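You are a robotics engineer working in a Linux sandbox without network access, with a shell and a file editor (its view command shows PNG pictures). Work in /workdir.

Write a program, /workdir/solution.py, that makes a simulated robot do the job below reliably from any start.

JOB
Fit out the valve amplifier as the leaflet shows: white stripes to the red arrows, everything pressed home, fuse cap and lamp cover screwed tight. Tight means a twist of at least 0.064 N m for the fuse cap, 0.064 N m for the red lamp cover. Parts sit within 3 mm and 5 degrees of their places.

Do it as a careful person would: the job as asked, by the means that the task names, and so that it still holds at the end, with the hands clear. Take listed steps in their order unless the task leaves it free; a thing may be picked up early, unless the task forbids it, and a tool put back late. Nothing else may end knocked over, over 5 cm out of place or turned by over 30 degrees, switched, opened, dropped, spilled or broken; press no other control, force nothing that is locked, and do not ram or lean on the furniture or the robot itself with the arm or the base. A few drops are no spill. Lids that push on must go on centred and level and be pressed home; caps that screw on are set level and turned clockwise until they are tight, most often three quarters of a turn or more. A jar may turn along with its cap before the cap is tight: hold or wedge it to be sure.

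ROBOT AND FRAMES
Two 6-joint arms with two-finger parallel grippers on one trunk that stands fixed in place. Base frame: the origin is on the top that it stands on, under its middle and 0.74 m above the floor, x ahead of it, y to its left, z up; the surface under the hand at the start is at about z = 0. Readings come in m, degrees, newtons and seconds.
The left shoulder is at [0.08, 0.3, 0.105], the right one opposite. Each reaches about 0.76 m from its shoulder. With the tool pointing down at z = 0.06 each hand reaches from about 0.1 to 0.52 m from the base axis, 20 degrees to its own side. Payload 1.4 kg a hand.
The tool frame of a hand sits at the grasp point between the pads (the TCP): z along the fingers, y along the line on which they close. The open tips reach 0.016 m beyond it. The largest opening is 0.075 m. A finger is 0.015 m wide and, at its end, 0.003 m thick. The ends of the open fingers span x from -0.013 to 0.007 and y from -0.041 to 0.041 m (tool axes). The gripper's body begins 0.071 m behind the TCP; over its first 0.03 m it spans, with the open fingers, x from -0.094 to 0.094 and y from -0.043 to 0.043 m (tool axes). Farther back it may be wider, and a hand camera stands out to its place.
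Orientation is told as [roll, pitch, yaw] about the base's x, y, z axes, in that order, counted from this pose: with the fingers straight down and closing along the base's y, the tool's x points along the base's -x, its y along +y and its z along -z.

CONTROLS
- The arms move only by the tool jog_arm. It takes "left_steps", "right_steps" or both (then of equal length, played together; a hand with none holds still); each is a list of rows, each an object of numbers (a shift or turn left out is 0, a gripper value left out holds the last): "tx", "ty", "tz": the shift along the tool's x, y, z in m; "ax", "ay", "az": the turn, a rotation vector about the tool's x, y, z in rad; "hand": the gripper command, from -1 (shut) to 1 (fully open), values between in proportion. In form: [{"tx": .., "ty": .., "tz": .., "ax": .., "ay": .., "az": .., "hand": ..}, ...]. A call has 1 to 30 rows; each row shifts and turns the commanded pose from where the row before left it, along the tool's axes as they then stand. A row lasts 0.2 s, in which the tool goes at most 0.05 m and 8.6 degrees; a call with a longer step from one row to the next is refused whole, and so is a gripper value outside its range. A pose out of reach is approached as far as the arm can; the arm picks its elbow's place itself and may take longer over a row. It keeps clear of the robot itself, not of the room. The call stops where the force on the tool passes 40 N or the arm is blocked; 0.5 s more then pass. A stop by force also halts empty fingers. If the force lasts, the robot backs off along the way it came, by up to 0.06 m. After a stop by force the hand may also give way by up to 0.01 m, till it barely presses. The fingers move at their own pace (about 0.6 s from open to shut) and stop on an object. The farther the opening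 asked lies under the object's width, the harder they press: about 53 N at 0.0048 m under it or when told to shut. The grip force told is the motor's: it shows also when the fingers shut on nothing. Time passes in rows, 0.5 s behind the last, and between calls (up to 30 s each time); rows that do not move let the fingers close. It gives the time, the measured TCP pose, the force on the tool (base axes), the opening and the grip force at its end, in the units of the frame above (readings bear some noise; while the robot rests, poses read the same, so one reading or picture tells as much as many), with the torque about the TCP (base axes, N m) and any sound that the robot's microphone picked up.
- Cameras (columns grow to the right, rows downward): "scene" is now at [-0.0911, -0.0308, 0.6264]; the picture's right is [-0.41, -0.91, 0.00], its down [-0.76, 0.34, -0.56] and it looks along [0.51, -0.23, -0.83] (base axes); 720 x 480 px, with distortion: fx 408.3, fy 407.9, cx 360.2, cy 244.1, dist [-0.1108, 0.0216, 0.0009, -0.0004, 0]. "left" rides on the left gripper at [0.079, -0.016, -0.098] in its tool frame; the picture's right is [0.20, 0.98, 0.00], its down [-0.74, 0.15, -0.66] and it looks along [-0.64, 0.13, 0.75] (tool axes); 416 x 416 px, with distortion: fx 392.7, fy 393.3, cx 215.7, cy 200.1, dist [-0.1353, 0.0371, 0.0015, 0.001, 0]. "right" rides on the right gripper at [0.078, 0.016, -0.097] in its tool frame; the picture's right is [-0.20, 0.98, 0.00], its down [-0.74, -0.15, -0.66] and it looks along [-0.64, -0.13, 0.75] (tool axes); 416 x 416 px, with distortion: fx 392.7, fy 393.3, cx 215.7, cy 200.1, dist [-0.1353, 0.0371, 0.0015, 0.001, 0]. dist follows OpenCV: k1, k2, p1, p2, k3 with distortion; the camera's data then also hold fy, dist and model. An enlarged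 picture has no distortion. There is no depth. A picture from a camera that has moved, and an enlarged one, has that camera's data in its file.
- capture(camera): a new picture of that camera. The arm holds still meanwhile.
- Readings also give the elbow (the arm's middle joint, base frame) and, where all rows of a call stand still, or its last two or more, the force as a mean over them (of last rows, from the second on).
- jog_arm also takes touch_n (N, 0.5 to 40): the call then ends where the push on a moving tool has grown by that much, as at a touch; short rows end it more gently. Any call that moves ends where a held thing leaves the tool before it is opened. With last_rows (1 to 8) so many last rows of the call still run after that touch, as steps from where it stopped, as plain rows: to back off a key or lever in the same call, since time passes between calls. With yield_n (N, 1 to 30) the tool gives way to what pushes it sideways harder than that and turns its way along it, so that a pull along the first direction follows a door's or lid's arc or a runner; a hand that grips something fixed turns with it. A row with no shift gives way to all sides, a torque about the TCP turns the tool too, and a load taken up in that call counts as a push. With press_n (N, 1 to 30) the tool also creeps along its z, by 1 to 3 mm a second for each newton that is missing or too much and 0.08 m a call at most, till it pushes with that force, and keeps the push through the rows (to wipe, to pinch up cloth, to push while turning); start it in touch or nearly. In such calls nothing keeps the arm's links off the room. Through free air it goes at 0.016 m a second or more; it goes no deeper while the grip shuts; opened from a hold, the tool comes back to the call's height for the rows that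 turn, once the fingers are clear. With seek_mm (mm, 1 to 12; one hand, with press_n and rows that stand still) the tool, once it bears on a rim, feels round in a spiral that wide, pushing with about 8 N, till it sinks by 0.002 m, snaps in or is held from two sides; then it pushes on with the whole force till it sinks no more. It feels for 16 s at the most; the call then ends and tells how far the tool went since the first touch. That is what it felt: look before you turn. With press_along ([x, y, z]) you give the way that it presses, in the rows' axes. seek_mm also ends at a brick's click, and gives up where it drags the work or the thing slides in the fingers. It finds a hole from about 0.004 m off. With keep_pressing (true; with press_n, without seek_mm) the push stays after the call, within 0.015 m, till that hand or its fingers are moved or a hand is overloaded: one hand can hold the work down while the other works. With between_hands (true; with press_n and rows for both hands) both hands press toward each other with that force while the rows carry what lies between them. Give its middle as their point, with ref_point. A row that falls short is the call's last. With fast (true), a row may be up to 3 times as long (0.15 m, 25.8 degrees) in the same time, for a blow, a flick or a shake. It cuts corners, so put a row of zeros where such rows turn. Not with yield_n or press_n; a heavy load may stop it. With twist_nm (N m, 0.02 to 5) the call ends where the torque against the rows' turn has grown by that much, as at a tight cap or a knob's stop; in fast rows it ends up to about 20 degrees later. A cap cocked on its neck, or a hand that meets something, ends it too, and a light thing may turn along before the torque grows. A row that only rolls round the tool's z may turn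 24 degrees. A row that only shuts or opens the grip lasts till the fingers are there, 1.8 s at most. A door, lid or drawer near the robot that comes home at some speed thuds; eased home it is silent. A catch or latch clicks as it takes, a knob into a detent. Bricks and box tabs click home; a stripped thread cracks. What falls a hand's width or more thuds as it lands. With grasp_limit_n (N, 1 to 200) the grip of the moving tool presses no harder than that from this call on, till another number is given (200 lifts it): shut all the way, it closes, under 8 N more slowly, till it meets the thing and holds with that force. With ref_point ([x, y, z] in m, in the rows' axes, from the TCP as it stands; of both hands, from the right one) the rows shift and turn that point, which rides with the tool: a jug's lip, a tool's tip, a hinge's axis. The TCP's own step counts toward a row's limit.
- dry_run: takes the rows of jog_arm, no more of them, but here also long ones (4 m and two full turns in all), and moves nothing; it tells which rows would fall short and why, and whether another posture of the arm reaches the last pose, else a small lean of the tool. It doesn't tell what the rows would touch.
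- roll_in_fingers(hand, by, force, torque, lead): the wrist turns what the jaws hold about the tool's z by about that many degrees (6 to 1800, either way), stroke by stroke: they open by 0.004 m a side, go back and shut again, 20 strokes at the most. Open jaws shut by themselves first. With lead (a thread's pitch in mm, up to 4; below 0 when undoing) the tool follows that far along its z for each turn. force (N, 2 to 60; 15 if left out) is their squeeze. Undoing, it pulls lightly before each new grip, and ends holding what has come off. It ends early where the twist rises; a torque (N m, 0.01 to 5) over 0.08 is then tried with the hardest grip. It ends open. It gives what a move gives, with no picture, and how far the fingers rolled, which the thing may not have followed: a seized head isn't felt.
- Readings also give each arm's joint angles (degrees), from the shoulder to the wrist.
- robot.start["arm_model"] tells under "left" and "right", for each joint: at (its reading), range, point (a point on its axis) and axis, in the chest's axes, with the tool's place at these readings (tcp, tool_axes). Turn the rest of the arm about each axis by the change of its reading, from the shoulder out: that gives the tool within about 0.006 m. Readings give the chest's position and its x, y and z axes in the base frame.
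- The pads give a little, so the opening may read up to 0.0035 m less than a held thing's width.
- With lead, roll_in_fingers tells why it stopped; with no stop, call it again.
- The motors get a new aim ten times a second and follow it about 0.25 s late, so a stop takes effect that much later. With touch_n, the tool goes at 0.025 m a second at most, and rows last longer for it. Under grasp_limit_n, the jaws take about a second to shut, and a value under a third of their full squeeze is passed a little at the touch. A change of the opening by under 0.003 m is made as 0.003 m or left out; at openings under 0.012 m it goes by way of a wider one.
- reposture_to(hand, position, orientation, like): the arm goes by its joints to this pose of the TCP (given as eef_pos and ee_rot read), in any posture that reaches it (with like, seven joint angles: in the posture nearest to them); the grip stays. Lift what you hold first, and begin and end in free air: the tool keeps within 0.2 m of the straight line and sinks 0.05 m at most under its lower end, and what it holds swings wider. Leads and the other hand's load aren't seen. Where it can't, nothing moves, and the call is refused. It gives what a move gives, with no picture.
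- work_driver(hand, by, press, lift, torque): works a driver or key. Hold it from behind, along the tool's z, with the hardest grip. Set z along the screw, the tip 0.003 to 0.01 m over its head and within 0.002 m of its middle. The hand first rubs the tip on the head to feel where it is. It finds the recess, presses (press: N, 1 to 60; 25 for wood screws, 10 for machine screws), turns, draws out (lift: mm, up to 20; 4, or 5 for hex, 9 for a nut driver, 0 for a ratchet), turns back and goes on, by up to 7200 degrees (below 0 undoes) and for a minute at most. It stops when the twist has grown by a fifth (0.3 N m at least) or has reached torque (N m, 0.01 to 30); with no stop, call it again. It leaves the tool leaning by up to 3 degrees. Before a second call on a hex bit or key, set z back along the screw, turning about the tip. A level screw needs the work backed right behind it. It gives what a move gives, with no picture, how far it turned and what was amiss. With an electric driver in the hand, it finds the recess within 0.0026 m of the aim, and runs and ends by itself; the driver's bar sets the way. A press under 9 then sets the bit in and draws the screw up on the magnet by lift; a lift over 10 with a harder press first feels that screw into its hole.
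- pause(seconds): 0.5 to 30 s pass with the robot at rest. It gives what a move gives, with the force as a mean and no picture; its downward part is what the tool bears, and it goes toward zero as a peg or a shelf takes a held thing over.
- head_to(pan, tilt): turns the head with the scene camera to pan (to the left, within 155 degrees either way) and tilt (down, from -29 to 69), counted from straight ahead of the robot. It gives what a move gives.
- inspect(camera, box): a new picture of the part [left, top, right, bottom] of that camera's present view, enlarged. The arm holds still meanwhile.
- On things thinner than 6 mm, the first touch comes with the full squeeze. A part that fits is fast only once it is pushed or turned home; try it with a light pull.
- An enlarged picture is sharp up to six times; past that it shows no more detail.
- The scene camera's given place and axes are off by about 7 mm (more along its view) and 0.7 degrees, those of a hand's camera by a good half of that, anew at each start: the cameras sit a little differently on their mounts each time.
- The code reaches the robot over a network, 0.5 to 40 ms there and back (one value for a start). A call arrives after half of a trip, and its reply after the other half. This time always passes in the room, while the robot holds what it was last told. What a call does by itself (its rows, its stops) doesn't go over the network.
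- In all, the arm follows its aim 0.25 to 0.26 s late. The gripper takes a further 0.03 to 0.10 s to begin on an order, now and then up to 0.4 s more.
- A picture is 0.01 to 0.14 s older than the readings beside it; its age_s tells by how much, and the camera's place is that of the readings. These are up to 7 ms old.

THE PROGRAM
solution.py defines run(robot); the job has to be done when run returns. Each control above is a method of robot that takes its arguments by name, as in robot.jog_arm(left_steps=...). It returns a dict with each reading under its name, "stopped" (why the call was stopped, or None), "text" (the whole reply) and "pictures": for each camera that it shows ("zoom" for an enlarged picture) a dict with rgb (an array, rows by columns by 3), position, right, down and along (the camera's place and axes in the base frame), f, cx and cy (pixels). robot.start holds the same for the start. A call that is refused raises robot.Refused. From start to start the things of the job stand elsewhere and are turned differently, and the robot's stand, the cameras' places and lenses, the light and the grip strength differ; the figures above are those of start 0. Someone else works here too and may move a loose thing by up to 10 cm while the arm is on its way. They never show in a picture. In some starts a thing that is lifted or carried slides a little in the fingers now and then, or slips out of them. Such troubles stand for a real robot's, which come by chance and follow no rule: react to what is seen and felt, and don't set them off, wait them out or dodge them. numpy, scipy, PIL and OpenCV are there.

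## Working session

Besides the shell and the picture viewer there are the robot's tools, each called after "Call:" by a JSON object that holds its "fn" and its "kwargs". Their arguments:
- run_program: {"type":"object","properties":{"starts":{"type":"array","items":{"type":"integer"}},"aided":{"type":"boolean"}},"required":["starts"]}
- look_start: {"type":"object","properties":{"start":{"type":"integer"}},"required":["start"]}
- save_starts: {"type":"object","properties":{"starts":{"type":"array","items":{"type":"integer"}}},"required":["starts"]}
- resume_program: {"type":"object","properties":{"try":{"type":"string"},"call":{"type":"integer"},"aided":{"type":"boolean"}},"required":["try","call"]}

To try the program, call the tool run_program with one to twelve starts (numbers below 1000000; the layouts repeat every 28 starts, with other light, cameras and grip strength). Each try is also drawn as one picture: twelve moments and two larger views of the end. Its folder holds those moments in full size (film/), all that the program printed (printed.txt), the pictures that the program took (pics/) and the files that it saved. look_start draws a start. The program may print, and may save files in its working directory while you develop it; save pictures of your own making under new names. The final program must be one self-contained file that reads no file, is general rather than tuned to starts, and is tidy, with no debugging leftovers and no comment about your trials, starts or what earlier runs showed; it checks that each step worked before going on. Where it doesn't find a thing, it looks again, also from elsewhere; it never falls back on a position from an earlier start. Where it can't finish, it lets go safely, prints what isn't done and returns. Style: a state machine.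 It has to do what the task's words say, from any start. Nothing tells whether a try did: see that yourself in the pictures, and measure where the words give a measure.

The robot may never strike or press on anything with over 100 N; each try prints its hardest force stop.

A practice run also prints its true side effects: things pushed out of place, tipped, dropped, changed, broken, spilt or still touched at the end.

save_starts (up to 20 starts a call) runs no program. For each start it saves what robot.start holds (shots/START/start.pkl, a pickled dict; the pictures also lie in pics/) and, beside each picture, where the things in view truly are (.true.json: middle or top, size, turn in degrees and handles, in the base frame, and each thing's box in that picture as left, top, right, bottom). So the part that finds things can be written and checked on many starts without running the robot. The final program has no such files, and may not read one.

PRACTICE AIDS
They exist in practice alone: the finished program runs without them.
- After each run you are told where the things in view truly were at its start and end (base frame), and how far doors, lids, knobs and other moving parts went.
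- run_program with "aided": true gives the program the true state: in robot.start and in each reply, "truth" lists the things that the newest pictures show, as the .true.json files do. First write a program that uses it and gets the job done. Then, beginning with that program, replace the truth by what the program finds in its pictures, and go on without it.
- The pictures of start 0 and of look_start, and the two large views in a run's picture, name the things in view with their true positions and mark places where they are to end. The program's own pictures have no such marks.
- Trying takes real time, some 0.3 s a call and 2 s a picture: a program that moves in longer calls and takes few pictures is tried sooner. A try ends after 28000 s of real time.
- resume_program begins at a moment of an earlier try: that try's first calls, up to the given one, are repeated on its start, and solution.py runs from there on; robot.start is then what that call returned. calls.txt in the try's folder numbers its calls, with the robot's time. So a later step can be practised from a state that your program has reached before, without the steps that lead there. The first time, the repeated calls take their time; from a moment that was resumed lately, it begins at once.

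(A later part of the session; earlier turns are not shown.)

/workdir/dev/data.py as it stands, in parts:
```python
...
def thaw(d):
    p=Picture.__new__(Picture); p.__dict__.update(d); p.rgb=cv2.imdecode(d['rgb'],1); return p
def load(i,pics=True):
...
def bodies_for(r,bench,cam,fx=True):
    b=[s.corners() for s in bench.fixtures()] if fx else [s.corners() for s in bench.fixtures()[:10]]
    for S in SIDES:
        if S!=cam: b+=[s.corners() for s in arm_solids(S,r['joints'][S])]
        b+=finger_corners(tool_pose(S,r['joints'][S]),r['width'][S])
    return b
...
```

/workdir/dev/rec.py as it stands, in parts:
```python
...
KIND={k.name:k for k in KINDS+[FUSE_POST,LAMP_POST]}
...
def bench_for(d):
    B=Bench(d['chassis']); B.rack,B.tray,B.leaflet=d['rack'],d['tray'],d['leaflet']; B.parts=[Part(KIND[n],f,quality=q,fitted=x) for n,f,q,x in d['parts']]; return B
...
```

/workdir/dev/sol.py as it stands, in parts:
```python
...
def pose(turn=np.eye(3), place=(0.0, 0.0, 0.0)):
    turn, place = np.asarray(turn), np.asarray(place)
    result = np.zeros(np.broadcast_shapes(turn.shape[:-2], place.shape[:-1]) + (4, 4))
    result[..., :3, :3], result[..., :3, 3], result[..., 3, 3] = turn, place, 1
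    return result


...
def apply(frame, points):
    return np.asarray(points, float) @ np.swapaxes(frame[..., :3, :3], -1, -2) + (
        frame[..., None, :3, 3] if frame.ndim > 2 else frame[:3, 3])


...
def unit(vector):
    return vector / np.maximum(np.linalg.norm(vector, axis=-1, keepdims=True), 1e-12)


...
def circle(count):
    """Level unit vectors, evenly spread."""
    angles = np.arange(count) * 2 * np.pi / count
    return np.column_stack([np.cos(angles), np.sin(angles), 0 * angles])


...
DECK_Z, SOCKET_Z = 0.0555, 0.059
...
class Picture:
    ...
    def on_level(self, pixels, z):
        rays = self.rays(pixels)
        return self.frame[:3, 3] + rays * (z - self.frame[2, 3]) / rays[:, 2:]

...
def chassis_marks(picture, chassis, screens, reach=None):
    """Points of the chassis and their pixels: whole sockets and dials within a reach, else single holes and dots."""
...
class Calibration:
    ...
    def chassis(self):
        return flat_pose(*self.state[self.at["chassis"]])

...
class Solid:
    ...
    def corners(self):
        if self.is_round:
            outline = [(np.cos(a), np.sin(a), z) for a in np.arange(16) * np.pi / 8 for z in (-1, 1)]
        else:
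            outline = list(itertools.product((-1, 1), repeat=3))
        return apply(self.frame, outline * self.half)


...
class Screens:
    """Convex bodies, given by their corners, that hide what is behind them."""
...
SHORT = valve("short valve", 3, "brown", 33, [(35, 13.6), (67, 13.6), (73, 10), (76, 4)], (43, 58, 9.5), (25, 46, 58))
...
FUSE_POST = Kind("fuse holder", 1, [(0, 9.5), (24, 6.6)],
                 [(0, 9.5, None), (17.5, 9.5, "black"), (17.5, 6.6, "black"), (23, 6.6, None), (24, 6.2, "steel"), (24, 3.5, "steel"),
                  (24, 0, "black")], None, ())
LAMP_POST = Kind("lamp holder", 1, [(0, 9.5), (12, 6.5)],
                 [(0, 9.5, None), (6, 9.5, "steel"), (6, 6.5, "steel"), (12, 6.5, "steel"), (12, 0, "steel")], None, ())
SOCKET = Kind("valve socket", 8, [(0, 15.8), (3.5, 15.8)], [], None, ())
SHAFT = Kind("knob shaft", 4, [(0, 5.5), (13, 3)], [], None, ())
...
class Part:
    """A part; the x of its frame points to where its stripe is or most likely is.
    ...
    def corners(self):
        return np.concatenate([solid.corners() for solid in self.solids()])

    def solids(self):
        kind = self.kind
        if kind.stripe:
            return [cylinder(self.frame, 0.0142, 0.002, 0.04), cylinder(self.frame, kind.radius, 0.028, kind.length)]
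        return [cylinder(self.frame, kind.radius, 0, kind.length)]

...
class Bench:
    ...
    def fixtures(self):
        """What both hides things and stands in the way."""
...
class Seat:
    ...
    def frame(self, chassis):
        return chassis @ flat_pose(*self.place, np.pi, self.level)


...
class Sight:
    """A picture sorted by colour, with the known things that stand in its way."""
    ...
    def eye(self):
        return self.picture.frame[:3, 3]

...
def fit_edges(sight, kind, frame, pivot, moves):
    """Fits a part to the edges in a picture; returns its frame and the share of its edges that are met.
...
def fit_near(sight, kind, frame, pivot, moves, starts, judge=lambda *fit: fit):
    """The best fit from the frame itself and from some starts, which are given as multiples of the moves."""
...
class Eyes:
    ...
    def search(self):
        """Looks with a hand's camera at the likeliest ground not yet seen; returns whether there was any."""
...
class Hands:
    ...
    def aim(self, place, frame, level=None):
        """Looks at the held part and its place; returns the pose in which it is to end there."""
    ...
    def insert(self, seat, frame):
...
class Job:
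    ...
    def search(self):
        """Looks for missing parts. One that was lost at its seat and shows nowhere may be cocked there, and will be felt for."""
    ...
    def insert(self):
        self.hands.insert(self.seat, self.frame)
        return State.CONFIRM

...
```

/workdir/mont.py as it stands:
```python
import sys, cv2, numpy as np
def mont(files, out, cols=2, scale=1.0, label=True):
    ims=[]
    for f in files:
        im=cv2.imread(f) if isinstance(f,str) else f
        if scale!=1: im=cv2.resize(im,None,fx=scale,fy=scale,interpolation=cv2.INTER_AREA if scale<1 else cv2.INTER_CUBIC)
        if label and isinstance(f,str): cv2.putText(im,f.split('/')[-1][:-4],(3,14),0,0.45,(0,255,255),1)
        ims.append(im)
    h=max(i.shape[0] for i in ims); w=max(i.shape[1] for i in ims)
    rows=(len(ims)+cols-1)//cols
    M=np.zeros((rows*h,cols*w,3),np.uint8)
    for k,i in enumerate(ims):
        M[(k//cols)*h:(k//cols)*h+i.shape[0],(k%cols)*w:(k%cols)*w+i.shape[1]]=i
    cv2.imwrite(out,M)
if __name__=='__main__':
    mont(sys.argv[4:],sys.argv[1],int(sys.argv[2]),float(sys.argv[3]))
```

```bash
mkdir -p /tmp/w; cd /tmp/w; cat > t9.py <<'EOF'
import sys; sys.path.insert(0,'/workdir/dev')
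from rec import *
import re,time
V=lambda s:np.array([float(x) for x in s.split()])
HOLD={'cream knob':SHAFT,'fuse cap':FUSE_POST,'white fuse':FUSE_POST,'red lamp cover':LAMP_POST,'pilot bulb':LAMP_POST,'valve shield':SHORT}
want=sys.argv[2].split(',')
for f in sorted(glob.glob('/workdir/runs/%s/log.txt'%sys.argv[1])):
    kind=None; on=False
    for l in open(f):
        m=re.search(r'=== (.*?) at',l)
        if m: kind=m[1]; on=False
        m=re.search(r'-> SEAT \[(.*?)\]',l)
        if m: on=True; aim=V(m[1])
        if 'CONFIRM' in l or 'TROUBLE' in l: on=False
        m=re.search(r'inhand #(\d+).* reg (\d+)',l)
        if on and m and any(w in kind for w in want):
            d=pickle.load(open(f[:-7]+'m/%03d.pkl'%int(m[1]),'rb')); d['p']=thaw(d['pic']); B=bench_for(d); k=HOLD.get(kind,SOCKET)
            p=apply(B.chassis,(aim[0]/1000,aim[1]/1000,.045 if k is SHORT else DECK_Z))
            B.parts=[q for q in B.parts if np.linalg.norm((q.frame[:3,3]-p)[:2])>.01 or k is not SHORT]+[Part(KIND[kind],d['frame'],quality=1)]
            s=Sight(d['p'],d['gains'],Screens(bodies_for(d,B,d['p'].camera)[len(B.fixtures()):]+[s.corners() for q in B.parts if q.sure for s in q.solids()])); o=[]
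            mv=.0018*np.eye(6)[:2]; t=time.time()
            fr,met=fit_edges(s,k,pose(place=p),p,mv); o.append('%s q %.2f'%(np.round((fr[:3,3]-p)[:2]*1000,1),met))
            fr,met=fit_near(s,k,pose(place=p),p,mv,np.vstack([1.5*circle(6),3*circle(12)])[:,:2]); o.append('%s q %.2f'%(np.round((fr[:3,3]-p)[:2]*1000,1),met))
            pts,_=chassis_marks(d['p'],B.chassis,s.screens,.008)
            print(f.split('start')[1][:2],m[1],kind,'y%3.0f'%aim[1],'lvl',d['level'],'reg',m[2],*o,'coarse',len(pts),'%.1fs'%(time.time()-t))
EOF
grep -n "def bodies_for" -A8 /workdir/dev/data.py; python3 t9.py '040_start*' knob
```

```text
29:def bodies_for(r,bench,cam,fx=True):
30-    b=[s.corners() for s in bench.fixtures()] if fx else [s.corners() for s in bench.fixtures()[:10]]
31-    for S in SIDES:
32-        if S!=cam: b+=[s.corners() for s in arm_solids(S,r['joints'][S])]
33-        b+=finger_corners(tool_pose(S,r['joints'][S]),r['width'][S])
34-    return b
35-def recalibrate(D,tiles=True):
36-    C=Calibration(D['start']); c=D['chassis']; C.place_chassis(c[0,3],c[1,3],heading(c[:3,0])); C.forget('chassis',1.0,0); i=C.at['chassis']; C.covariance[i,i]=np.square([.002,.002,.003])
37-    R=[r for r in D['rec'] if r['p'].camera=='scene']
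33 204 cream knob y150 lvl None reg 13 [-0.5  1.2] q 0.84 [-0.5  1.2] q 0.84 coarse 0 0.3s
33 205 cream knob y150 lvl None reg 12 [-0.   1.1] q 0.85 [-0.   1.1] q 0.85 coarse 0 0.3s
33 210 cream knob y 98 lvl None reg 10 [-0.7  0.9] q 0.82 [-0.7  0.9] q 0.82 coarse 0 0.2s
33 215 cream knob y 46 lvl None reg 16 [1.7 0.8] q 0.45 [1.7 0.8] q 0.45 coarse 0 0.1s
33 216 cream knob y 46 lvl 0.0685 reg 18 [0. 0.] q 0.00 [0. 0.] q 0.00 coarse 0 0.0s
33 217 cream knob y 46 lvl 0.0685 reg 18 [0. 0.] q 0.00 [0. 0.] q 0.00 coarse 0 0.0s
33 222 cream knob y -6 lvl None reg 11 [1.3 0.2] q 0.76 [1.3 0.2] q 0.76 coarse 0 0.3s
37 249 cream knob y150 lvl None reg 0 [-1.7  0.8] q 0.26 [-4.3  1.4] q 0.82 coarse 0 0.2s
37 250 cream knob y150 lvl None reg 0 [-2.8  1.1] q 0.32 [-5.2  1.9] q 0.80 coarse 0 0.2s
37 251 cream knob y150 lvl 0.0685 reg 0 [0. 0.] q 0.00 [-4.4 -0.1] q 0.58 coarse 0 0.2s
37 252 cream knob y150 lvl 0.0685 reg 0 [0. 0.] q 0.00 [-6.2  2.8] q 0.78 coarse 0 0.1s
37 253 cream knob y150 lvl 0.0685 reg 0 [0. 0.] q 0.00 [-5.6  2.3] q 0.88 coarse 0 0.1s
37 254 cream knob y150 lvl 0.0685 reg 0 [0. 0.] q 0.00 [-6.5  2.2] q 0.63 coarse 0 0.1s
37 255 cream knob y150 lvl 0.0685 reg 0 [-2.2  2.1] q 0.24 [-5.1  2.1] q 0.83 coarse 0 0.1s
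37 256 cream knob y150 lvl None reg 0 [0. 0.] q 0.00 [-2.5 -4.3] q 0.22 coarse 0 0.1s
37 257 cream knob y150 lvl 0.0685 reg 0 [0. 0.] q 0.00 [-1.5 -7.7] q 0.14 coarse 0 0.0s
37 258 cream knob y150 lvl 0.0685 reg 0 [0. 0.] q 0.00 [-5.  -7.9] q 0.06 coarse 0 0.0s
37 259 cream knob y150 lvl 0.0685 reg 0 [0. 0.] q 0.00 [0. 0.] q 0.00 coarse 0 0.0s
37 260 cream knob y150 lvl 0.0685 reg 0 [0. 0.] q 0.00 [-1.1 -7.8] q 0.14 coarse 0 0.0s
37 261 cream knob y150 lvl 0.0685 reg 0 [0. 0.] q 0.00 [0. 0.] q 0.00 coarse 0 0.0s
37 262 cream knob y150 lvl None reg 0 [ 0.1 -1.2] q 0.28 [-4.7  2.6] q 0.82 coarse 0 0.2s
37 263 cream knob y150 lvl None reg 0 [ 0.6 -0.1] q 0.31 [-4.5  3. ] q 0.72 coarse 0 0.2s
37 264 cream knob y150 lvl 0.0685 reg 0 [0. 0.] q 0.00 [0. 0.] q 0.00 coarse 0 0.0s
37 265 cream knob y150 lvl 0.0685 reg 0 [-4.   3.2] q 0.38 [-4.4  3.1] q 0.77 coarse 0 0.1s
37 266 cream knob y150 lvl 0.0685 reg 0 [0. 0.] q 0.00 [0. 0.] q 0.00 coarse 0 0.0s
37 267 cream knob y150 lvl 0.0685 reg 0 [-2.7  0.1] q 0.36 [-3.4  2.7] q 0.85 coarse 0 0.1s
37 268 cream knob y150 lvl 0.0685 reg 0 [0. 0.] q 0.00 [0. 0.] q 0.00 coarse 0 0.0s
37 275 cream knob y 98 lvl None reg 30 [ 0.3 -0.9] q 0.77 [ 0.3 -0.9] q 0.77 coarse 0 0.2s
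37 276 cream knob y 98 lvl 0.0685 reg 27 [ 0.5 -0.7] q 0.79 [ 0.5 -0.7] q 0.79 coarse 0 0.1s
37 277 cream knob y 98 lvl 0.0685 reg 26 [0. 0.] q 0.00 [0.1 3.5] q 0.47 coarse 0 0.1s
37 278 cream knob y 98 lvl 0.0685 reg 26 [0. 0.] q 0.00 [-0.   3.5] q 0.43 coarse 0 0.1s
37 279 cream knob y 98 lvl 0.0685 reg 26 [0. 0.] q 0.00 [-0.7  1.7] q 0.43 coarse 0 0.1s
37 284 cream knob y 46 lvl None reg 0 [0. 0.] q 0.00 [-2. -3.] q 0.43 coarse 0 0.1s
37 285 cream knob y 46 lvl 0.0685 reg 0 [0. 0.] q 0.00 [-3.5 -3.8] q 0.24 coarse 0 0.0s
37 286 cream knob y 46 lvl 0.0685 reg 0 [0. 0.] q 0.00 [0. 0.] q 0.00 coarse 0 0.0s
37 291 cream knob y -6 lvl None reg 7 [ 0.  -0.5] q 0.80 [ 0.  -0.5] q 0.80 coarse 0 0.2s
39 290 cream knob y150 lvl None reg 10 [-0.6  0.4] q 0.79 [-0.7  0.5] q 0.83 coarse 0 0.2s
39 295 cream knob y 98 lvl None reg 12 [-1.2 -0.4] q 0.92 [-1.2 -0.4] q 0.92 coarse 0 0.2s
39 296 cream knob y 98 lvl None reg 18 [-1.1  0.7] q 0.92 [-1.1  0.7] q 0.92 coarse 0 0.2s
39 301 cream knob y 46 lvl None reg 14 [0.2 1.9] q 0.72 [0.2 1.9] q 0.72 coarse 0 0.3s
39 302 cream knob y 46 lvl None reg 15 [0.5 1.7] q 0.69 [0.5 1.7] q 0.69 coarse 0 0.3s
39 303 cream knob y 46 lvl 0.0685 reg 0 [-0.8 -0.2] q 0.80 [-0.8 -0.2] q 0.80 coarse 0 0.2s
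39 315 cream knob y -6 lvl None reg 11 [0.8 0.2] q 0.73 [0.8 0.2] q 0.73 coarse 0 0.2s
40 183 cream knob y150 lvl None reg 9 [0. 0.] q 0.00 [ 1.5 -0.4] q 0.49 coarse 0 0.1s
40 188 cream knob y 98 lvl None reg 0 [ 2.4 -0.4] q 0.51 [ 5.6 -1.7] q 0.67 coarse 0 0.3s
40 189 cream knob y 98 lvl None reg 0 [0.9 0.3] q 0.54 [ 4.  -0.9] q 0.69 coarse 0 0.3s
40 190 cream knob y 98 lvl 0.0685 reg 26 [ 1.  -0.3] q 0.88 [ 1.  -0.3] q 0.88 coarse 0 0.2s
40 191 cream knob y 98 lvl 0.0685 reg 15 [ 1.6 -0.6] q 0.87 [ 1.6 -0.6] q 0.87 coarse 0 0.2s
40 192 cream knob y 98 lvl 0.0685 reg 25 [ 1.9 -0.8] q 0.85 [ 1.9 -0.8] q 0.85 coarse 0 0.2s
40 200 cream knob y 46 lvl None reg 8 [-0.3  0.8] q 0.74 [-0.3  0.8] q 0.74 coarse 0 0.2s
40 208 cream knob y -6 lvl None reg 22 [-1.1  0.2] q 0.76 [-1.1  0.2] q 0.76 coarse 0 0.2s
43 184 cream knob y150 lvl None reg 10 [-1.   0.7] q 0.74 [-1.   0.7] q 0.77 coarse 0 0.2s
43 185 cream knob y150 lvl 0.0685 reg 9 [0. 0.] q 0.00 [-2. -2.] q 0.41 coarse 0 0.1s
43 191 cream knob y 98 lvl None reg 21 [1.2 0.4] q 0.81 [1.2 0.4] q 0.81 coarse 0 0.3s
43 192 cream knob y 98 lvl None reg 21 [1.4 0.3] q 0.80 [1.4 0.3] q 0.80 coarse 0 0.3s
43 197 cream knob y 46 lvl None reg 22 [1.6 0.4] q 0.78 [1.6 0.4] q 0.78 coarse 0 0.3s
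43 198 cream knob y 46 lvl 0.0685 reg 0 [-0.9  0.2] q 0.84 [-0.9  0.2] q 0.84 coarse 0 0.2s
43 206 cream knob y -6 lvl None reg 5 [-0.5  1.2] q 0.74 [-0.5  1.2] q 0.74 coarse 0 0.2s
43 207 cream knob y -6 lvl None reg 0 [-0.8  2.1] q 0.67 [-0.8  2.1] q 0.67 coarse 0 0.2s
50 240 cream knob y150 lvl None reg 10 [-0.5  0.7] q 0.70 [-0.5  0.7] q 0.70 coarse 0 0.2s
50 245 cream knob y 98 lvl None reg 26 [ 1. -1.] q 0.80 [ 1. -1.] q 0.80 coarse 0 0.3s
50 250 cream knob y 46 lvl None reg 7 [-0.9  1.1] q 0.66 [-0.9  1.1] q 0.66 coarse 0 0.2s
50 255 cream knob y -6 lvl None reg 10 [ 2.  -0.4] q 0.51 [ 2.  -0.4] q 0.51 coarse 0 0.2s
50 256 cream knob y -6 lvl 0.0685 reg 9 [0. 0.] q 0.00 [0. 0.] q 0.00 coarse 0 0.0s
```

```bash
cd /tmp/w; cat > t10.py <<'EOF'
import sys; sys.path.insert(0,'/workdir/dev')
from rec import *
import re,time
V=lambda s:np.array([float(x) for x in s.split()])
HOLD={'cream knob':SHAFT,'fuse cap':FUSE_POST,'white fuse':FUSE_POST,'red lamp cover':LAMP_POST,'pilot bulb':LAMP_POST,'valve shield':SHORT}
want=sys.argv[2].split(',')
for f in sorted(glob.glob('/workdir/runs/%s/log.txt'%sys.argv[1])):
    kind=None; on=False; last=None
    for l in open(f):
        m=re.search(r'=== (.*?) at',l)
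        if m: kind=m[1]; on=False
        m=re.search(r'-> SEAT \[(.*?)\]',l)
        if m: on=True; aim=V(m[1]); last=None
        if 'CONFIRM' in l or 'TROUBLE' in l: on=False
        m=re.search(r'inhand #(\d+).* reg (\d+)',l)
        if on and m: last=m
        r=re.search(r'(slide|lower) .*-> (\w+) foot \[(.*?)\] aim \[(.*?)\]',l)
        if on and r and last and any(w in kind for w in want):
            m=last; last=None
            d=pickle.load(open(f[:-7]+'m/%03d.pkl'%int(m[1]),'rb')); d['p']=thaw(d['pic']); B=bench_for(d); k=HOLD.get(kind,SOCKET)
            p=apply(B.chassis,(aim[0]/1000,aim[1]/1000,.045 if k is SHORT else DECK_Z))
            B.parts=[q for q in B.parts if np.linalg.norm((q.frame[:3,3]-p)[:2])>.01 or k is not SHORT]+[Part(KIND[kind],d['frame'],quality=1)]
            s=Sight(d['p'],d['gains'],Screens(bodies_for(d,B,d['p'].camera)[len(B.fixtures()):]+[s.corners() for q in B.parts if q.sure for s in q.solids()])); o=[]
            u=unit((p-s.eye)*(1,1,0)); A=np.array([u,np.cross(UP,u)]); C=A@B.chassis[:3,:3]
            mv=.0018*np.eye(6)[:2]
            fr,met=fit_near(s,k,pose(place=p),p,mv,np.vstack([1.5*circle(6),3*circle(12)])[:,:2]); o.append('holder %s q %.2f'%(np.round(A@(fr[:3,3]-p)*1000,1),met))
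            pts,px=chassis_marks(d['p'],B.chassis,s.screens)
            if len(pts)>1:
                e=d['p'].on_level(px,pts[0,2])-apply(B.chassis,pts); o.append('dots %d %s'%(len(pts),np.round(A@np.median(e,0)*1000,1)))
            print(f.split('/')[3].replace('start',''),m[1],'y%3.0f'%aim[1],'L' if d['level'] else '-','reg %2s'%m[2],'el %.0f'%(np.arcsin(unit(s.eye-p)[2])/DEG),*o,'|',r[2],'aim',np.round(C@(V(r[4])-aim),1),'end',np.round(C@(V(r[3])-aim),1),'z',V(r[3])[2])
EOF
python3 t10.py '0[34][09]_start*' knob
```

```text
039_6 12 y 98 - reg 26 el 55 holder [0.7 0.5] q 0.63 dots 6 [0.1 0.2] | True aim [0.6 0.5] end [0.6 0.8] z 59.5
039_6 17 y 46 - reg 31 el 62 holder [ 0.5 -0.4] q 0.75 dots 7 [ 0.2 -0.3] | True aim [ 0.5 -0.4] end [-0.   0.2] z 59.7
039_6 26 y -6 - reg 29 el 56 holder [ 0.5 -0.3] q 0.83 dots 6 [-0.2 -0. ] | True aim [ 0.5 -0.3] end [ 0.4 -0. ] z 60.2
039_6 38 y150 - reg 28 el 57 holder [ 0.7 -0.1] q 0.80 dots 12 [-1.6  0.1] | True aim [ 0.7 -0.1] end [ 0.9 -0.5] z 59.5
040_33 205 y150 - reg 12 el 47 holder [1.  0.5] q 0.85 dots 6 [0.1 0.2] | True aim [1.  0.4] end [0.8 0.2] z 60.4
040_33 210 y 98 - reg 10 el 53 holder [1.  0.4] q 0.82 dots 10 [0.2 0.2] | True aim [1.1 0.4] end [1.2 0.7] z 59.7
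040_33 215 y 46 - reg 16 el 65 holder [-0.1 -1.9] q 0.45 dots 5 [0.7 0.1] | False aim [-0.2 -1.9] end [-0.4 -0.8] z 69.0
040_33 216 y 46 L reg 18 el 62 holder [0. 0.] q 0.00 dots 5 [0.  0.2] | False aim [-0.2 -1.9] end [ 0.3 -1.5] z 68.0
040_33 217 y 46 L reg 18 el 63 holder [0. 0.] q 0.00 dots 5 [0.1 0.1] | True aim [ 0.9 -1.2] end [ 0.6 -0.4] z 59.0
040_33 222 y -6 - reg 11 el 28 holder [ 1.4 -0.1] q 0.76 dots 8 [-0.4 -0.1] | True aim [ 1.3 -0.1] end [ 0.  -0.5] z 60.8
040_37 250 y150 - reg  0 el 55 holder [3.5 4.3] q 0.80 | False aim [0. 0.] end [ 2.8 -1.6] z 70.9
040_37 251 y150 L reg  0 el 52 holder [1.4 4.1] q 0.58 | False aim [0. 0.] end [ 3.5 -4.3] z 69.6
040_37 252 y150 L reg  0 el 53 holder [4.8 4.7] q 0.78 | False aim [-1.2 -0.7] end [ 2.6 -6.3] z 68.5
040_37 253 y150 L reg  0 el 52 holder [4.3 4.3] q 0.88 | False aim [1.2 0.7] end [ 4.6 -2.7] z 69.0
040_37 254 y150 L reg  0 el 52 holder [4.4 5.4] q 0.63 | False aim [0. 0.] end [ 4.1 -5. ] z 68.8
040_37 256 y150 - reg  0 el 54 holder [0.4 5. ] q 0.22 | False aim [0. 0.] end [-0.9 -6.2] z 69.8
040_37 257 y150 L reg  0 el 52 holder [-1.7  7.6] q 0.14 | False aim [0. 0.] end [ 0.2 -6.2] z 68.7
040_37 258 y150 L reg  0 el 52 holder [1.4 9.3] q 0.06 | False aim [-1.3  0.3] end [-1.7 -4.5] z 68.5
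040_37 259 y150 L reg  0 el 53 holder [0. 0.] q 0.00 | False aim [ 1.3 -0.3] end [ 0.9 -6.2] z 68.9
040_37 260 y150 L reg  0 el 53 holder [-2.   7.7] q 0.14 | False aim [0. 0.] end [-0.8 -6.7] z 68.2
040_37 263 y150 - reg  0 el 55 holder [0.8 5.3] q 0.72 | False aim [0. 0.] end [-1.7  2. ] z 70.6
040_37 264 y150 L reg  0 el 52 holder [0. 0.] q 0.00 | False aim [0. 0.] end [ 5.5 -2.2] z 69.4
040_37 265 y150 L reg  0 el 52 holder [1.  5.3] q 0.77 | False aim [0.4 1.2] end [-3.5  4.1] z 68.3
040_37 266 y150 L reg  0 el 51 holder [0. 0.] q 0.00 | False aim [-0.3 -1.2] end [ 5.  -1.2] z 69.1
040_37 267 y150 L reg  0 el 52 holder [1.1 4.2] q 0.85 | False aim [0. 0.] end [-3.2  1.4] z 68.2
040_37 275 y 98 - reg 30 el 48 holder [ 0.8 -0.5] q 0.77 dots 12 [ 0.2 -0.2] | False aim [ 0.8 -0.5] end [ 1.2 -0.4] z 69.4
040_37 276 y 98 L reg 27 el 46 holder [ 0.8 -0.2] q 0.79 dots 6 [0.2 0. ] | False aim [ 0.8 -0.2] end [1.7 0.2] z 68.0
040_37 277 y 98 L reg 26 el 45 holder [-2.1  2.8] q 0.47 dots 5 [0.1 0.1] | False aim [-0.4 -0.1] end [-1.2 -0.3] z 70.2
040_37 278 y 98 L reg 26 el 45 holder [-2.2  2.7] q 0.43 dots 6 [0.1 0. ] | False aim [ 2.2 -0.3] end [ 1.6 -0.8] z 65.5
040_37 279 y 98 L reg 26 el 45 holder [-1.6  0.9] q 0.43 dots 4 [ 0.3 -0. ] | True aim [ 0.8 -0.3] end [-0.9 -0. ] z 62.0
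040_37 284 y 46 - reg  0 el 60 holder [-2.9  2.1] q 0.43 | False aim [0. 0.] end [ 0.4 -0.1] z 69.7
040_37 285 y 46 L reg  0 el 58 holder [-3.7  3.7] q 0.24 | False aim [0. 0.] end [1.1 2.4] z 66.4
040_37 286 y 46 L reg  0 el 58 holder [0. 0.] q 0.00 | True aim [1.  0.8] end [0.3 2.2] z 61.0
040_37 291 y -6 - reg  7 el 55 holder [ 0.5 -0.1] q 0.80 dots 6 [-0.1  0.1] | True aim [ 0.5 -0.1] end [ 0.8 -0.1] z 59.8
040_39 290 y150 - reg 10 el 54 holder [0.7 0.3] q 0.83 dots 7 [-0.1  0.2] | True aim [0.7 0.4] end [1.2 0.2] z 60.3
040_39 296 y 98 - reg 18 el 54 holder [1.2 0.2] q 0.92 dots 6 [ 0.3 -0. ] | True aim [1.2 0.2] end [ 1.7 -0. ] z 59.9
040_39 302 y 46 - reg 15 el 34 holder [1.8 0.3] q 0.69 dots 11 [ 0.3 -0. ] | False aim [1.8 0.3] end [ 3.7 -0.1] z 69.5
040_39 303 y 46 L reg  0 el 31 holder [-0.6  0.6] q 0.80 | True aim [0.6 0.7] end [1.7 0.5] z 59.6
040_39 315 y -6 - reg 11 el 47 holder [0.8 0.1] q 0.73 dots 9 [0.1 0.1] | True aim [0.8 0.1] end [-0.2  0.1] z 60.2
040_40 183 y150 - reg  9 el 61 holder [-1.5 -0.4] q 0.49 dots 7 [ 0.2 -0.1] | True aim [0. 0.] end [ 0.7 -1.3] z 61.4
040_40 189 y 98 - reg  0 el 35 holder [4.1 0.6] q 0.69 | False aim [4.  0.6] end [3.4 2.5] z 70.8
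040_40 190 y 98 L reg 26 el 33 holder [1.1 0.1] q 0.88 dots 6 [-0.2  0.2] | False aim [1.1 0.1] end [-0.9  7.4] z 69.9
040_40 191 y 98 L reg 15 el 32 holder [1.7 0.1] q 0.87 dots 6 [0.5 0.2] | False aim [0.4 0.1] end [-0.4  0.5] z 69.6
040_40 192 y 98 L reg 25 el 32 holder [ 2.  -0.1] q 0.85 dots 6 [0.8 0. ] | True aim [ 3.4 -0.2] end [2.8 0.5] z 60.3
040_40 200 y 46 - reg  8 el 56 holder [0.8 0.2] q 0.74 dots 6 [0.1 0. ] | True aim [0.8 0.2] end [1.6 0.5] z 59.3
040_40 208 y -6 - reg 22 el 56 holder [1.  0.5] q 0.76 dots 8 [0.1 0.2] | True aim [1.  0.6] end [3.  0.5] z 59.5
040_43 184 y150 - reg 10 el 56 holder [1.2 0.5] q 0.77 dots 7 [0.3 0.3] | False aim [1.1 0.4] end [ 1.5 -3.5] z 69.7
040_43 185 y150 L reg  9 el 52 holder [-0.4  2.8] q 0.41 dots 5 [0.1 0.1] | True aim [1.1 0.4] end [2.7 0.5] z 59.6
040_43 192 y 98 - reg 21 el 35 holder [1.4 0.1] q 0.80 dots 8 [0.2 0.1] | True aim [1.4 0.1] end [-0.5  0.8] z 60.8
040_43 197 y 46 - reg 22 el 37 holder [ 1.6 -0.3] q 0.78 dots 12 [ 0.4 -0.4] | False aim [ 1.6 -0.3] end [ 1.4 -0.1] z 69.7
040_43 198 y 46 L reg  0 el 33 holder [-0.8  0.5] q 0.84 | True aim [-0.8  0.5] end [1.3 1.1] z 60.6
040_43 207 y -6 - reg  0 el 56 holder [2.1 0.7] q 0.67 dots 6 [1.4 0.4] | True aim [2.1 0.7] end [2.2 0.7] z 59.7
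040_50 240 y150 - reg 10 el 54 holder [0.8 0.3] q 0.70 dots 7 [-0.   0.2] | True aim [0.8 0.3] end [0.8 0.2] z 60.1
040_50 245 y 98 - reg 26 el 48 holder [ 1.4 -0.2] q 0.80 dots 12 [ 0.7 -0. ] | True aim [ 1.4 -0.1] end [ 0.6 -0. ] z 60.0
040_50 250 y 46 - reg  7 el 55 holder [1.1 0.8] q 0.66 dots 6 [0.4 0.5] | True aim [1.2 0.8] end [1.8 0.6] z 59.2
040_50 255 y -6 - reg 10 el 60 holder [-0.5  1.9] q 0.51 dots 7 [0.3 0.1] | False aim [-0.6  1.9] end [-1.5  2.7] z 69.0
040_50 256 y -6 L reg  9 el 57 holder [0. 0.] q 0.00 dots 6 [0.1 0.1] | True aim [-0.6  1.8] end [1.  0.3] z 59.0
```

```bash
cd /tmp/w; export OMP_NUM_THREADS=1 OPENBLAS_NUM_THREADS=1; (python3 t10.py '040_start*' fuse,cover,bulb > o1.txt &  python3 t10.py '040_start*' shield > o2.txt; wait); cat o1.txt o2.txt | cut -c1-150
```

```text
040_31 202 y-86 - reg  0 el 61 holder [ 0.6 -0.2] q 0.61 | False aim [ 0.6 -0.2] end [-0.3  1.9] z 79.4
040_31 203 y-86 L reg  0 el 57 holder [0.4 0.1] q 0.66 | True aim [0.4 0.2] end [-0.5 -0. ] z 64.5
040_31 209 y-148 - reg  0 el 47 holder [ 1.8 -0.1] q 0.78 | False aim [ 1.8 -0.1] end [1.1 1.2] z 68.6
040_31 210 y-148 L reg  0 el 41 holder [0.8 0.1] q 0.86 | True aim [0.8 0.2] end [0.1 0. ] z 60.4
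040_31 220 y-86 - reg  0 el 60 holder [ 1.  -0.4] q 0.55 | True aim [ 0.9 -0.4] end [-2.2  1.1] z 79.5
040_31 239 y-148 - reg  0 el 59 holder [1.5 0.1] q 0.80 | True aim [1.5 0.1] end [1.3 0.5] z 64.3
040_33 176 y-86 - reg 11 el 59 holder [-0.6 -0.1] q 0.70 | True aim [-0.7 -0.1] end [ 0.2 -1.1] z 62.5
040_33 181 y-148 - reg 10 el 59 holder [0.1 0.1] q 0.76 | True aim [0.1 0. ] end [-0.6  0.3] z 60.9
040_33 185 y-86 - reg 11 el 58 holder [0.1 0.2] q 0.64 | True aim [0.2 0.2] end [ 1.1 -0.8] z 76.8
040_33 198 y-148 - reg  0 el 53 holder [ 0.2 -0.5] q 0.81 | True aim [ 0.2 -0.5] end [ 0.6 -0.7] z 65.0
040_37 215 y-86 - reg 13 el 60 holder [-0.1 -0.7] q 0.66 | True aim [-0.1 -0.7] end [1.  0.1] z 60.5
040_37 222 y-148 - reg  0 el 59 holder [3.  0.8] q 0.79 | False aim [3.  0.8] end [1.5 1.6] z 67.9
040_37 223 y-148 L reg  0 el 55 holder [2.2 0.1] q 0.82 | True aim [2.1 0.2] end [1.8 0.3] z 57.4
040_37 230 y-86 - reg  7 el 53 holder [ 0.3 -0.6] q 0.61 | False aim [ 0.4 -0.6] end [-4.6  1.4] z 87.2
040_37 231 y-86 L reg  5 el 49 holder [ 0.5 -0.1] q 0.59 | True aim [ 0.5 -0.1] end [ 0.2 -0.9] z 78.6
040_37 243 y-148 - reg  0 el 60 holder [3.5 0.5] q 0.76 | True aim [3.5 0.5] end [4.3 0.2] z 64.6
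040_39 259 y-86 - reg  0 el 62 holder [-0.9 -1. ] q 0.58 | True aim [-0.9 -0.9] end [ 0.7 -1.3] z 62.2
040_39 264 y-148 - reg  0 el 61 holder [ 0.3 -1.7] q 0.81 | True aim [ 0.3 -1.7] end [ 0.2 -2.3] z 57.8
040_39 269 y-86 - reg  0 el 59 holder [-0.   1.1] q 0.63 dots 2 [-0.2  1.1] | True aim [-0.   1.1] end [1.2 0.9] z 76.2
040_39 284 y-148 - reg  0 el 54 holder [-0.4  2. ] q 0.72 | True aim [-0.4  2. ] end [-1.9  1. ] z 66.9
040_40 154 y-86 - reg  0 el 62 holder [-1.3  0.8] q 0.65 | True aim [-1.3  0.7] end [-0.8  0.3] z 64.8
040_40 159 y-148 - reg  0 el 61 holder [-0.   1.7] q 0.72 | True aim [-0.1  1.7] end [0.8 2.3] z 57.9
040_40 164 y-86 - reg 12 el 61 holder [0.4 0.1] q 0.67 | True aim [0.4 0.1] end [0.8 0.5] z 76.6
040_40 177 y-148 - reg  0 el 61 holder [-0.3  1.1] q 0.78 | True aim [-0.3  1.1] end [1.  2.6] z 64.5
040_43 153 y-86 - reg  0 el 62 holder [ 0.2 -0.4] q 0.63 | False aim [ 0.2 -0.4] end [ 1.  -1.5] z 80.1
040_43 154 y-86 L reg  0 el 59 holder [ 0.  -0.7] q 0.60 | True aim [ 0.1 -0.6] end [ 0.3 -1.1] z 62.2
040_43 159 y-148 - reg  0 el 62 holder [1.2 0.1] q 0.78 | True aim [1.2 0.1] end [ 1.8 -1.2] z 56.8
040_43 164 y-86 - reg  8 el 60 holder [0.  0.1] q 0.62 | True aim [0.  0.1] end [ 1.4 -0.2] z 76.7
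040_43 176 y-148 - reg  0 el 61 holder [1.6 0.1] q 0.76 | True aim [1.6 0.1] end [ 2.4 -0.1] z 65.3
040_50 197 y-86 - reg  5 el 61 holder [0.4 0.2] q 0.59 | True aim [0.4 0.2] end [1.5 0.3] z 64.8
040_50 203 y-148 - reg  0 el 59 holder [0.9 0.4] q 0.74 | True aim [0.8 0.4] end [0.7 0.9] z 59.3
040_50 212 y-86 - reg  0 el 58 holder [0.2 0.2] q 0.50 | True aim [0.1 0.2] end [-1.3 -0.8] z 78.9
040_50 217 y-86 - reg  0 el 59 holder [ 0.5 -0.3] q 0.50 | True aim [ 0.5 -0.3] end [-1.5 -2.6] z 79.1
040_50 234 y-148 - reg  0 el 58 holder [1.3 0.2] q 0.74 | True aim [1.2 0.2] end [ 1.4 -3. ] z 67.3
040_31 169 y136 - reg  0 el 63 holder [0.1 0.8] q 0.52 | True aim [0. 0.] end [-0.2  1.5] z 55.8
040_31 184 y 74 - reg  0 el 62 holder [-0.   0.1] q 0.57 | True aim [0. 0.] end [-0.6  1. ] z 55.7
040_31 185 y 74 - reg 13 el 62 holder [-0.7 -0.5] q 0.44 dots 13 [-0.  0.] | True aim [0. 0.] end [0.5 1. ] z 56.0
040_31 197 y 12 - reg  0 el 65 holder [0.1 0.7] q 0.56 | True aim [0. 0.] end [-0.3  1.6] z 55.4
040_33 148 y136 - reg 16 el 64 holder [-0.7  0.6] q 0.55 dots 16 [-0.  0.] | True aim [0. 0.] end [-0.3 -1.1] z 55.9
040_33 160 y 74 - reg  5 el 63 holder [-0.5  0.7] q 0.57 dots 7 [0. 0.] | True aim [0. 0.] end [0. 0.] z 55.9
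040_33 168 y 12 - reg  0 el 64 holder [ 1.  -0.8] q 0.52 | True aim [0. 0.] end [ 0.2 -0.3] z 56.0
040_37 122 y136 - reg  0 el 62 holder [-1.2  5.4] q 0.51 | True aim [0. 0.] end [-0.2  5.9] z 56.3
040_37 138 y 74 - reg  0 el 61 holder [-1.4  0.3] q 0.58 | False aim [0. 0.] end [-3.7  2.3] z 59.1
040_37 139 y 74 - reg  0 el 60 holder [-2.5  1.2] q 0.56 | False aim [0. 0.] end [-3.6  1.9] z 58.3
040_37 140 y 74 - reg  0 el 61 holder [-2.4  1.2] q 0.56 | False aim [0. 0.] end [-3.8  2.8] z 58.6
040_37 141 y 74 - reg  0 el 60 holder [-2.7  1.5] q 0.53 | True aim [0. 0.] end [-3.   1.8] z 56.3
040_37 153 y 12 - reg  0 el 62 holder [-1.3  1.9] q 0.49 | True aim [0. 0.] end [0.2 3.6] z 58.1
040_37 156 y 12 - reg  0 el 62 holder [-1.8 -0.4] q 0.56 | True aim [0. 0.] end [-3.6  2.1] z 58.1
040_37 166 y 12 - reg  0 el 64 holder [-2.1  1.5] q 0.59 | True aim [0. 0.] end [-1.3  3.9] z 58.3
040_37 176 y 12 - reg  0 el 58 holder [1.3 0.3] q 0.62 | True aim [0. 0.] end [-3.   1.6] z 58.5
040_37 186 y 12 - reg  0 el 58 holder [-1.8  2.7] q 0.55 | True aim [0. 0.] end [-0.8  4.1] z 58.3
040_37 196 y 12 - reg  0 el 58 holder [-0.4  0.4] q 0.61 | True aim [0. 0.] end [-2.4  2.7] z 58.9
040_37 203 y 12 - reg  0 el 58 holder [0.6 1. ] q 0.65 | False aim [0. 0.] end [-3.3 -0.2] z 58.7
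040_37 204 y 12 - reg  0 el 57 holder [0.  1.1] q 0.68 | False aim [0. 0.] end [-3.1  1.4] z 58.8
040_37 205 y 12 - reg  0 el 57 holder [0.6 1. ] q 0.67 | False aim [0. 0.] end [-3.1  0.7] z 58.7
040_37 206 y 12 - reg  0 el 57 holder [-0.   1.2] q 0.65 | False aim [0. 0.] end [-2.9  0.8] z 59.1
040_37 207 y 12 - reg  0 el 56 holder [0.3 1. ] q 0.70 | True aim [0. 0.] end [-1.6  0.9] z 56.0
040_39 232 y136 - reg  6 el 63 holder [-0.5 -0.3] q 0.54 dots 6 [-0. -0.] | True aim [0. 0.] end [-0.   0.6] z 55.2
040_39 242 y 74 - reg  0 el 63 holder [-0.3 -0.3] q 0.60 | True aim [0. 0.] end [-0.9 -0.4] z 55.7
040_39 254 y 12 - reg  0 el 68 holder [-0.7  0.8] q 0.60 | True aim [0. 0.] end [-0.8  0.4] z 55.7
040_40 122 y136 - reg  6 el 62 holder [-0.4 -0. ] q 0.49 dots 9 [-0.1  0. ] | True aim [0. 0.] end [-1.5  0.3] z 55.2
040_40 134 y 74 - reg 10 el 61 holder [-0.5  0.1] q 0.48 dots 10 [0. 0.] | True aim [0. 0.] end [-0.9 -0.1] z 54.6
040_40 147 y 12 - reg  0 el 64 holder [ 0.7 -0.3] q 0.55 | True aim [0. 0.] end [0.3 0.7] z 55.8
040_43 124 y136 - reg  0 el 64 holder [-1.  1.] q 0.52 | True aim [0. 0.] end [0.1 0. ] z 55.9
040_43 134 y 74 - reg  0 el 64 holder [ 0.3 -0.4] q 0.57 | True aim [0. 0.] end [ 0.3 -0.7] z 56.0
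040_43 146 y 12 - reg 21 el 64 holder [-0.7 -0.4] q 0.49 dots 21 [-0.  0.] | True aim [0. 0.] end [-1.2  0.4] z 55.5
040_46 122 y136 - reg  0 el 63 holder [-0.5  1.1] q 0.58 | True aim [0. 0.] end [-0.4  0.1] z 56.0
040_46 130 y136 - reg  7 el 62 holder [ 0.1 -0.2] q 0.57 dots 7 [ 0.  -0.1] | True aim [0. 0.] end [-0.  -0.1] z 55.7
040_46 143 y 74 - reg  0 el 62 holder [-0.3  0.8] q 0.57 | True aim [0. 0.] end [0. 0.] z 56.2
040_50 166 y136 - reg  0 el 63 holder [-1.4 -0.4] q 0.54 | True aim [0. 0.] end [-0.6 -0.3] z 55.4
040_50 179 y 74 - reg  0 el 63 holder [-1.6  0.3] q 0.43 dots 2 [-0.9  0.5] | True aim [0. 0.] end [-1.  -0.5] z 55.5
040_50 192 y 12 - reg  0 el 64 holder [-1.3 -0.2] q 0.39 | True aim [0. 0.] end [-0.1  0.2] z 55.1
```

```bash
cd /workdir; awk '/#153/{s=1} s{print} /#207/{c++} c&&/insert cpu/{exit}' runs/040_start37/log.txt | grep -v "check #\|level\|approach\|search\|grasp cpu\|recover\|choose\|set_down\|take w" | cut -c1-170 | head -120
```

```text
1302    inhand #153 q 0.64 reg 0 stripe 1 d [0.1 0.1 0.1] [ 0. -0. -0.] foot [ -6.7  11.2 126.2] 
1308    hover miss [ 0.6 -1.9 -0.2]
1319    hover miss [-1.2  0.5 -0.6]
1327    hover miss [-0.4 -1.5 -1.6]
1329    stir 4.9 from [-2.5 11.  59.4] F [3.8 0.4 9.2]
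1336    ! jog_arm heard: pop
1336    push 8.0 foot [-5.5 12.8 58.1] F [-3.8 -2.6  7.1]
1336    lower -> True foot [-5.5 12.8 58.1] aim [-2. 12. 55.]
1336 TROUBLE in insert : the valve shield has loosened what is under it
1338    ! jog_arm heard: snap
1343 carry cpu 0.1 -> SEAT [-2. 12. 55.] toolz [ 24.1  -0.5 -97.1]
1343    inhand #154 q 0.57 reg 0 stripe 1 d [-0.2 -0.1  0.1] [-0.1 -0.   0. ] foot [ -9.   15.2 126.6] 
1344    inhand #155 q 0.57 reg 0 stripe 1 d [ 0.3 -0.1 -0.3] [0.1 0.  0. ] foot [ -8.2  14.  125.9] 
1345    inhand #156 q 0.56 reg 0 stripe 1 d [0.2 0.2 0.1] [-0.  0. -0.] foot [ -7.6  13.4 126.7] 
1352    hover miss [-2.8 -1.4 -1.6]
1362    hover miss [-0.9 -0.8 -0.8]
1370    hover miss [-1.4 -1.4 -1.5]
1372    stir 4.9 from [-2.7 10.7 59.3] F [ 3.2  1.8 10.1]
1380    ! jog_arm heard: pop
1380    push 8.0 foot [-5.2 14.6 58.1] F [-1.6 -0.6 10.2]
1380    lower -> True foot [-5.2 14.6 58.1] aim [-2. 12. 55.]
1380 TROUBLE in insert : the valve shield has loosened what is under it
1386 carry cpu 0.6 -> stand [-235.7 -348.3    0. ] toolz [-26.1  -6.2 -96.3]
1386    inhand #157 q 0.63 reg 0 stripe 1 d [-0.3 -0.  -0. ] [0. 0. 0.] foot [-240.6 -347.9   16.6] 
1388    inhand #158 q 0.62 reg 0 stripe 1 d [-0.1  0.3 -0.2] [ 0. -0. -0.] foot [-240.5 -347.8   16. ] 
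1389    inhand #159 q 0.61 reg 0 stripe 1 d [-0.  -0.1 -0.2] [-0. -0.  0.] foot [-240.5 -347.7   16. ] 
1399 check_chassis cpu 0.1 
1402    CONFIRM #160 short valve q 0.55 d [-1.8  0.8 -0.2] tilt 1.0  stripe 1 2.6
1408    hover miss [ 1.  -0.3 -0.7]
1410    push 9 foot [ -5.6  13.  121.1] F [ 0.8 -2.3 11.1]
1412    ! jog_arm heard: snap
1412    push 18 foot [ -4.2  13.2 119.3] F [ 1.4  0.  20.6]
1414 press cpu 0.5 
1414    CONFIRM #161 short valve q 0.55 d [-1.6  0.5  0.4] tilt 0.3  stripe 1 2.7
1414 confirm cpu 0.3 
1426    settled in 3.6 s [-1.6  0.6 -1.1]
1428    inhand #163 q 0.57 reg 0 stripe 1 d [ 0.5 -0.4  0.2] [-0.7 -0.6  0. ] foot [-236.9 -336.7   26.3] 
1433 carry cpu 0.2 -> SEAT [-2. 12. 55.] toolz [ 20.3  18.7 -96.1]
1433    inhand #164 q 0.64 reg 0 stripe 1 d [0.4 0.2 0.2] [ 0.2 -0.  -0. ] foot [ -7.2  12.4 130. ] 
1434    inhand #165 q 0.64 reg 0 stripe 1 d [ 0.1 -0.2 -0.1] [-0.1  0.1 -0. ] foot [ -6.7  12.6 128.6] 
1436    inhand #166 q 0.63 reg 0 stripe 1 d [-0.2  0.3  0.3] [ 0.1 -0.  -0. ] foot [ -6.5  12.7 129. ] 
1442    hover miss [-2.7 -1.4 -3. ]
1453    hover miss [-0.9 -0.4 -0.6]
1461    hover miss [-1.2 -0.7 -2.3]
1463    stir 4.9 from [-4.  11.3 59.4] F [0.7 1.1 6.1]
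1469    ! jog_arm heard: pop
1470    push 8.0 foot [-5.3 14.5 58.3] F [ 1.  -0.7 11.2]
1470    lower -> True foot [-5.3 14.5 58.3] aim [-2. 12. 55.]
1470 TROUBLE in insert : the valve shield has loosened what is under it
1475 carry cpu 0.2 -> stand [-235.7 -348.3    0. ] toolz [ 25.8   7.  -96.4]
1475    inhand #167 q 0.76 reg 0 stripe 1 d [-0.2  0.4 -0. ] [0.4 0.1 0. ] foot [-242.7 -347.4   20.3] 
1476    inhand #168 q 0.76 reg 0 stripe 1 d [ 0.3 -0.1  0.1] [ 0.1 -0.  -0. ] foot [-242.  -348.    20.1] 
1478    inhand #169 q 0.77 reg 0 stripe 1 d [-0.   0.3 -0.1] [-0. -0.  0.] foot [-240.8 -347.8   18.7] 
1485    CONFIRM #170 short valve q 0.50 d [-1.6 -1.  -0.4] tilt 1.1  stripe 0 -0.0
1489    hover miss [-0.6  0.1 -3.7]
1492    push 9 foot [ -5.   12.1 121.5] F [ 0.3 -0.1 13.4]
1493    push 18 foot [ -4.7  12.2 120.3] F [ 0.1 -1.2 20.3]
1494    ! jog_arm heard: snap
1494    push 25 foot [ -6.5  12.6 115.8] F [-0.3  1.1 24.3]
1497 press cpu 0.5 
1497    CONFIRM #171 short valve q 0.51 d [-1.7 -0.5 -0.6] tilt 0.4  stripe 0 0.0
1497 confirm cpu 0.3 
1510    settled in 4.9 s [ 0.1 -0.7  0.4]
1513    inhand #173 q 0.59 reg 0 stripe 0 d [-0.3 -0.5 -0.5] [0.1 0.4 0. ] foot [-233.1 -336.3   24.6] 
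1517 carry cpu 0.2 -> SEAT [-2. 12. 55.] toolz [ 34.2 -21.7 -91.4]
1517    inhand #174 q 0.69 reg 0 stripe 0 d [-0.4  0.1  0.2] [ 0. -0. -0.] foot [ -6.8  12.4 128.1] 
1518    inhand #175 q 0.71 reg 0 stripe 0 d [ 0.3 -0.1  0.2] [ 0.1 -0.  -0. ] foot [ -6.6  11.6 127.9] 
1519    inhand #176 q 0.69 reg 0 stripe 0 d [ 0.  -0.2 -0.2] [-0.  0. -0.] foot [ -6.6  12.  127.1] 
1526    hover miss [-1.  -1.2 -1.7]
1536    hover miss [-1.5 -0.7  0.5]
1544    hover miss [-1.2  0.2 -1.6]
1546    stir 4.9 from [-3.1 12.4 59.2] F [1.5 1.9 9.3]
1554    push 8.0 foot [-3.1 14.8 58.3] F [ 3.3  0.2 11.5]
1554    stir 4.9 from [-3.1 14.8 58.3] F [ 3.3  0.2 11.5]
1561    ! jog_arm heard: pop
1561    push 8.0 foot [-3.4 15.1 58.5] F [ 0.9 -1.  10.8]
1561    lower -> True foot [-3.4 15.1 58.5] aim [-2. 12. 55.]
1561 TROUBLE in insert : the valve shield has loosened what is under it
1567 carry cpu 0.3 -> stand [-235.7 -348.3    0. ] toolz [ 37.9 -10.7 -91.9]
1567    inhand #177 q 0.80 reg 0 stripe 0 d [-0.2  0.4  0.1] [-0.  -0.1  0. ] foot [-240.5 -347.7   13.1] 
1568    inhand #178 q 0.79 reg 0 stripe 0 d [0.  0.  0.1] [ 0. -0. -0.] foot [-240.8 -347.5   13.2] 
1569    inhand #179 q 0.80 reg 0 stripe 0 d [ 0.  -0.3 -0.1] [0.  0.1 0. ] foot [-241.1 -347.7   13.3] 
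1578 check_chassis cpu 0.1 
1580    CONFIRM #180 short valve q 0.59 d [-0.1 -0.1  0.2] tilt 0.3  stripe 1 -2.2
1587    hover miss [-2.1 -1.9 -2.5]
1589    push 9 foot [ -4.1  12.9 120.9] F [ 0.4  0.1 11.5]
1591    ! jog_arm heard: snap
1591    push 18 foot [ -4.5  11.5 119. ] F [ 2.9 -1.7 21.1]
1594 press cpu 0.4 
1594    CONFIRM #181 short valve q 0.61 d [-0.2 -0.1 -0. ] tilt 0.1  stripe 1 -3.5
1594 confirm cpu 0.3 
1604    settled in 3.7 s [-0.4  0.   0.6]
1606    inhand #183 q 0.59 reg 0 stripe 1 d [ 0.4 -0.1 -0.2] [ 0.1 -0.9 -0. ] foot [-232.8 -340.9   26. ] 
1612 carry cpu 0.5 -> SEAT [-2. 12. 55.] toolz [ 30.   28.2 -91.1]
1612    inhand #184 q 0.70 reg 0 stripe 1 d [ 0.2  0.4 -0. ] [0.1 0.1 0. ] foot [ -7.3  13.8 127.8] 
1613    inhand #185 q 0.67 reg 0 stripe 1 d [-0.2 -0.2  0.2] [-0.   0.1 -0. ] foot [ -6.3  12.9 125. ] 
1614    inhand #186 q 0.68 reg 0 stripe 1 d [ 0.2 -0.3 -0. ] [-0.1  0.  -0. ] foot [ -6.8  14.8 125.1] 
1621    hover miss [-0.6 -0.8 -1.4]
1632    hover miss [ 0.1 -0.3  0.4]
1634    stir 4.9 from [-1.5 12.1 77.6] F [1.7 1.6 5.7]
1641    push 8.0 foot [-5.9 13.1 59.4] F [ 1.4 -1.3 10. ]
1646    hover miss [-0.3 -1.2 -0.3]
1648    stir 4.9 from [-3.8 12.3 59.4] F [-0.4  0.3  8.8]
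1654    ! jog_arm heard: pop
1656    push 8.0 foot [-5.  14.9 58.3] F [ 0.6 -0.3 12.1]
1656    lower -> True foot [-5.  14.9 58.3] aim [-2. 12. 55.]
1656 TROUBLE in insert : the valve shield has loosened what is under it
1661 carry cpu 0.5 -> stand [-235.7 -348.3    0. ] toolz [ 38.  -11.8 -91.7]
1661    inhand #187 q 0.78 reg 0 stripe 1 d [-0.4  0.3 -0.1] [0. 0. 0.] foot [-241.3 -344.7   18.3] 
1662    inhand #188 q 0.78 reg 0 stripe 1 d [ 0.   0.1 -0.2] [0.1 0.  0. ] foot [-241.7 -344.6   17.6] 
1664    inhand #189 q 0.78 reg 0 stripe 1 d [-0.2 -0.2  0.2] [-0.1  0.  -0. ] foot [-240.9 -344.6   17.8] 
1673    CONFIRM #190 short valve q 0.44 d [-1.2 -2.5  0.7] tilt 0.6  stripe 0 -0.0
1678    hover miss [-0.4  0.8  0.1]
1681    push 9 foot [ -4.7  11.7 121.5] F [-1.3 -0.6  9.8]
1682    push 18 foot [ -5.2  14.  120.3] F [ 1.2 -0.6 18.3]
1684    ! jog_arm heard: snap
1684    push 25 foot [ -8.   11.4 114.8] F [-0.3 -1.9 23. ]
1686 press cpu 0.6 
1686    CONFIRM #191 short valve q 0.37 d [-1.1 -1.9  0. ] tilt 0.9  stripe 0 -0.0
1686 confirm cpu 0.3 
```

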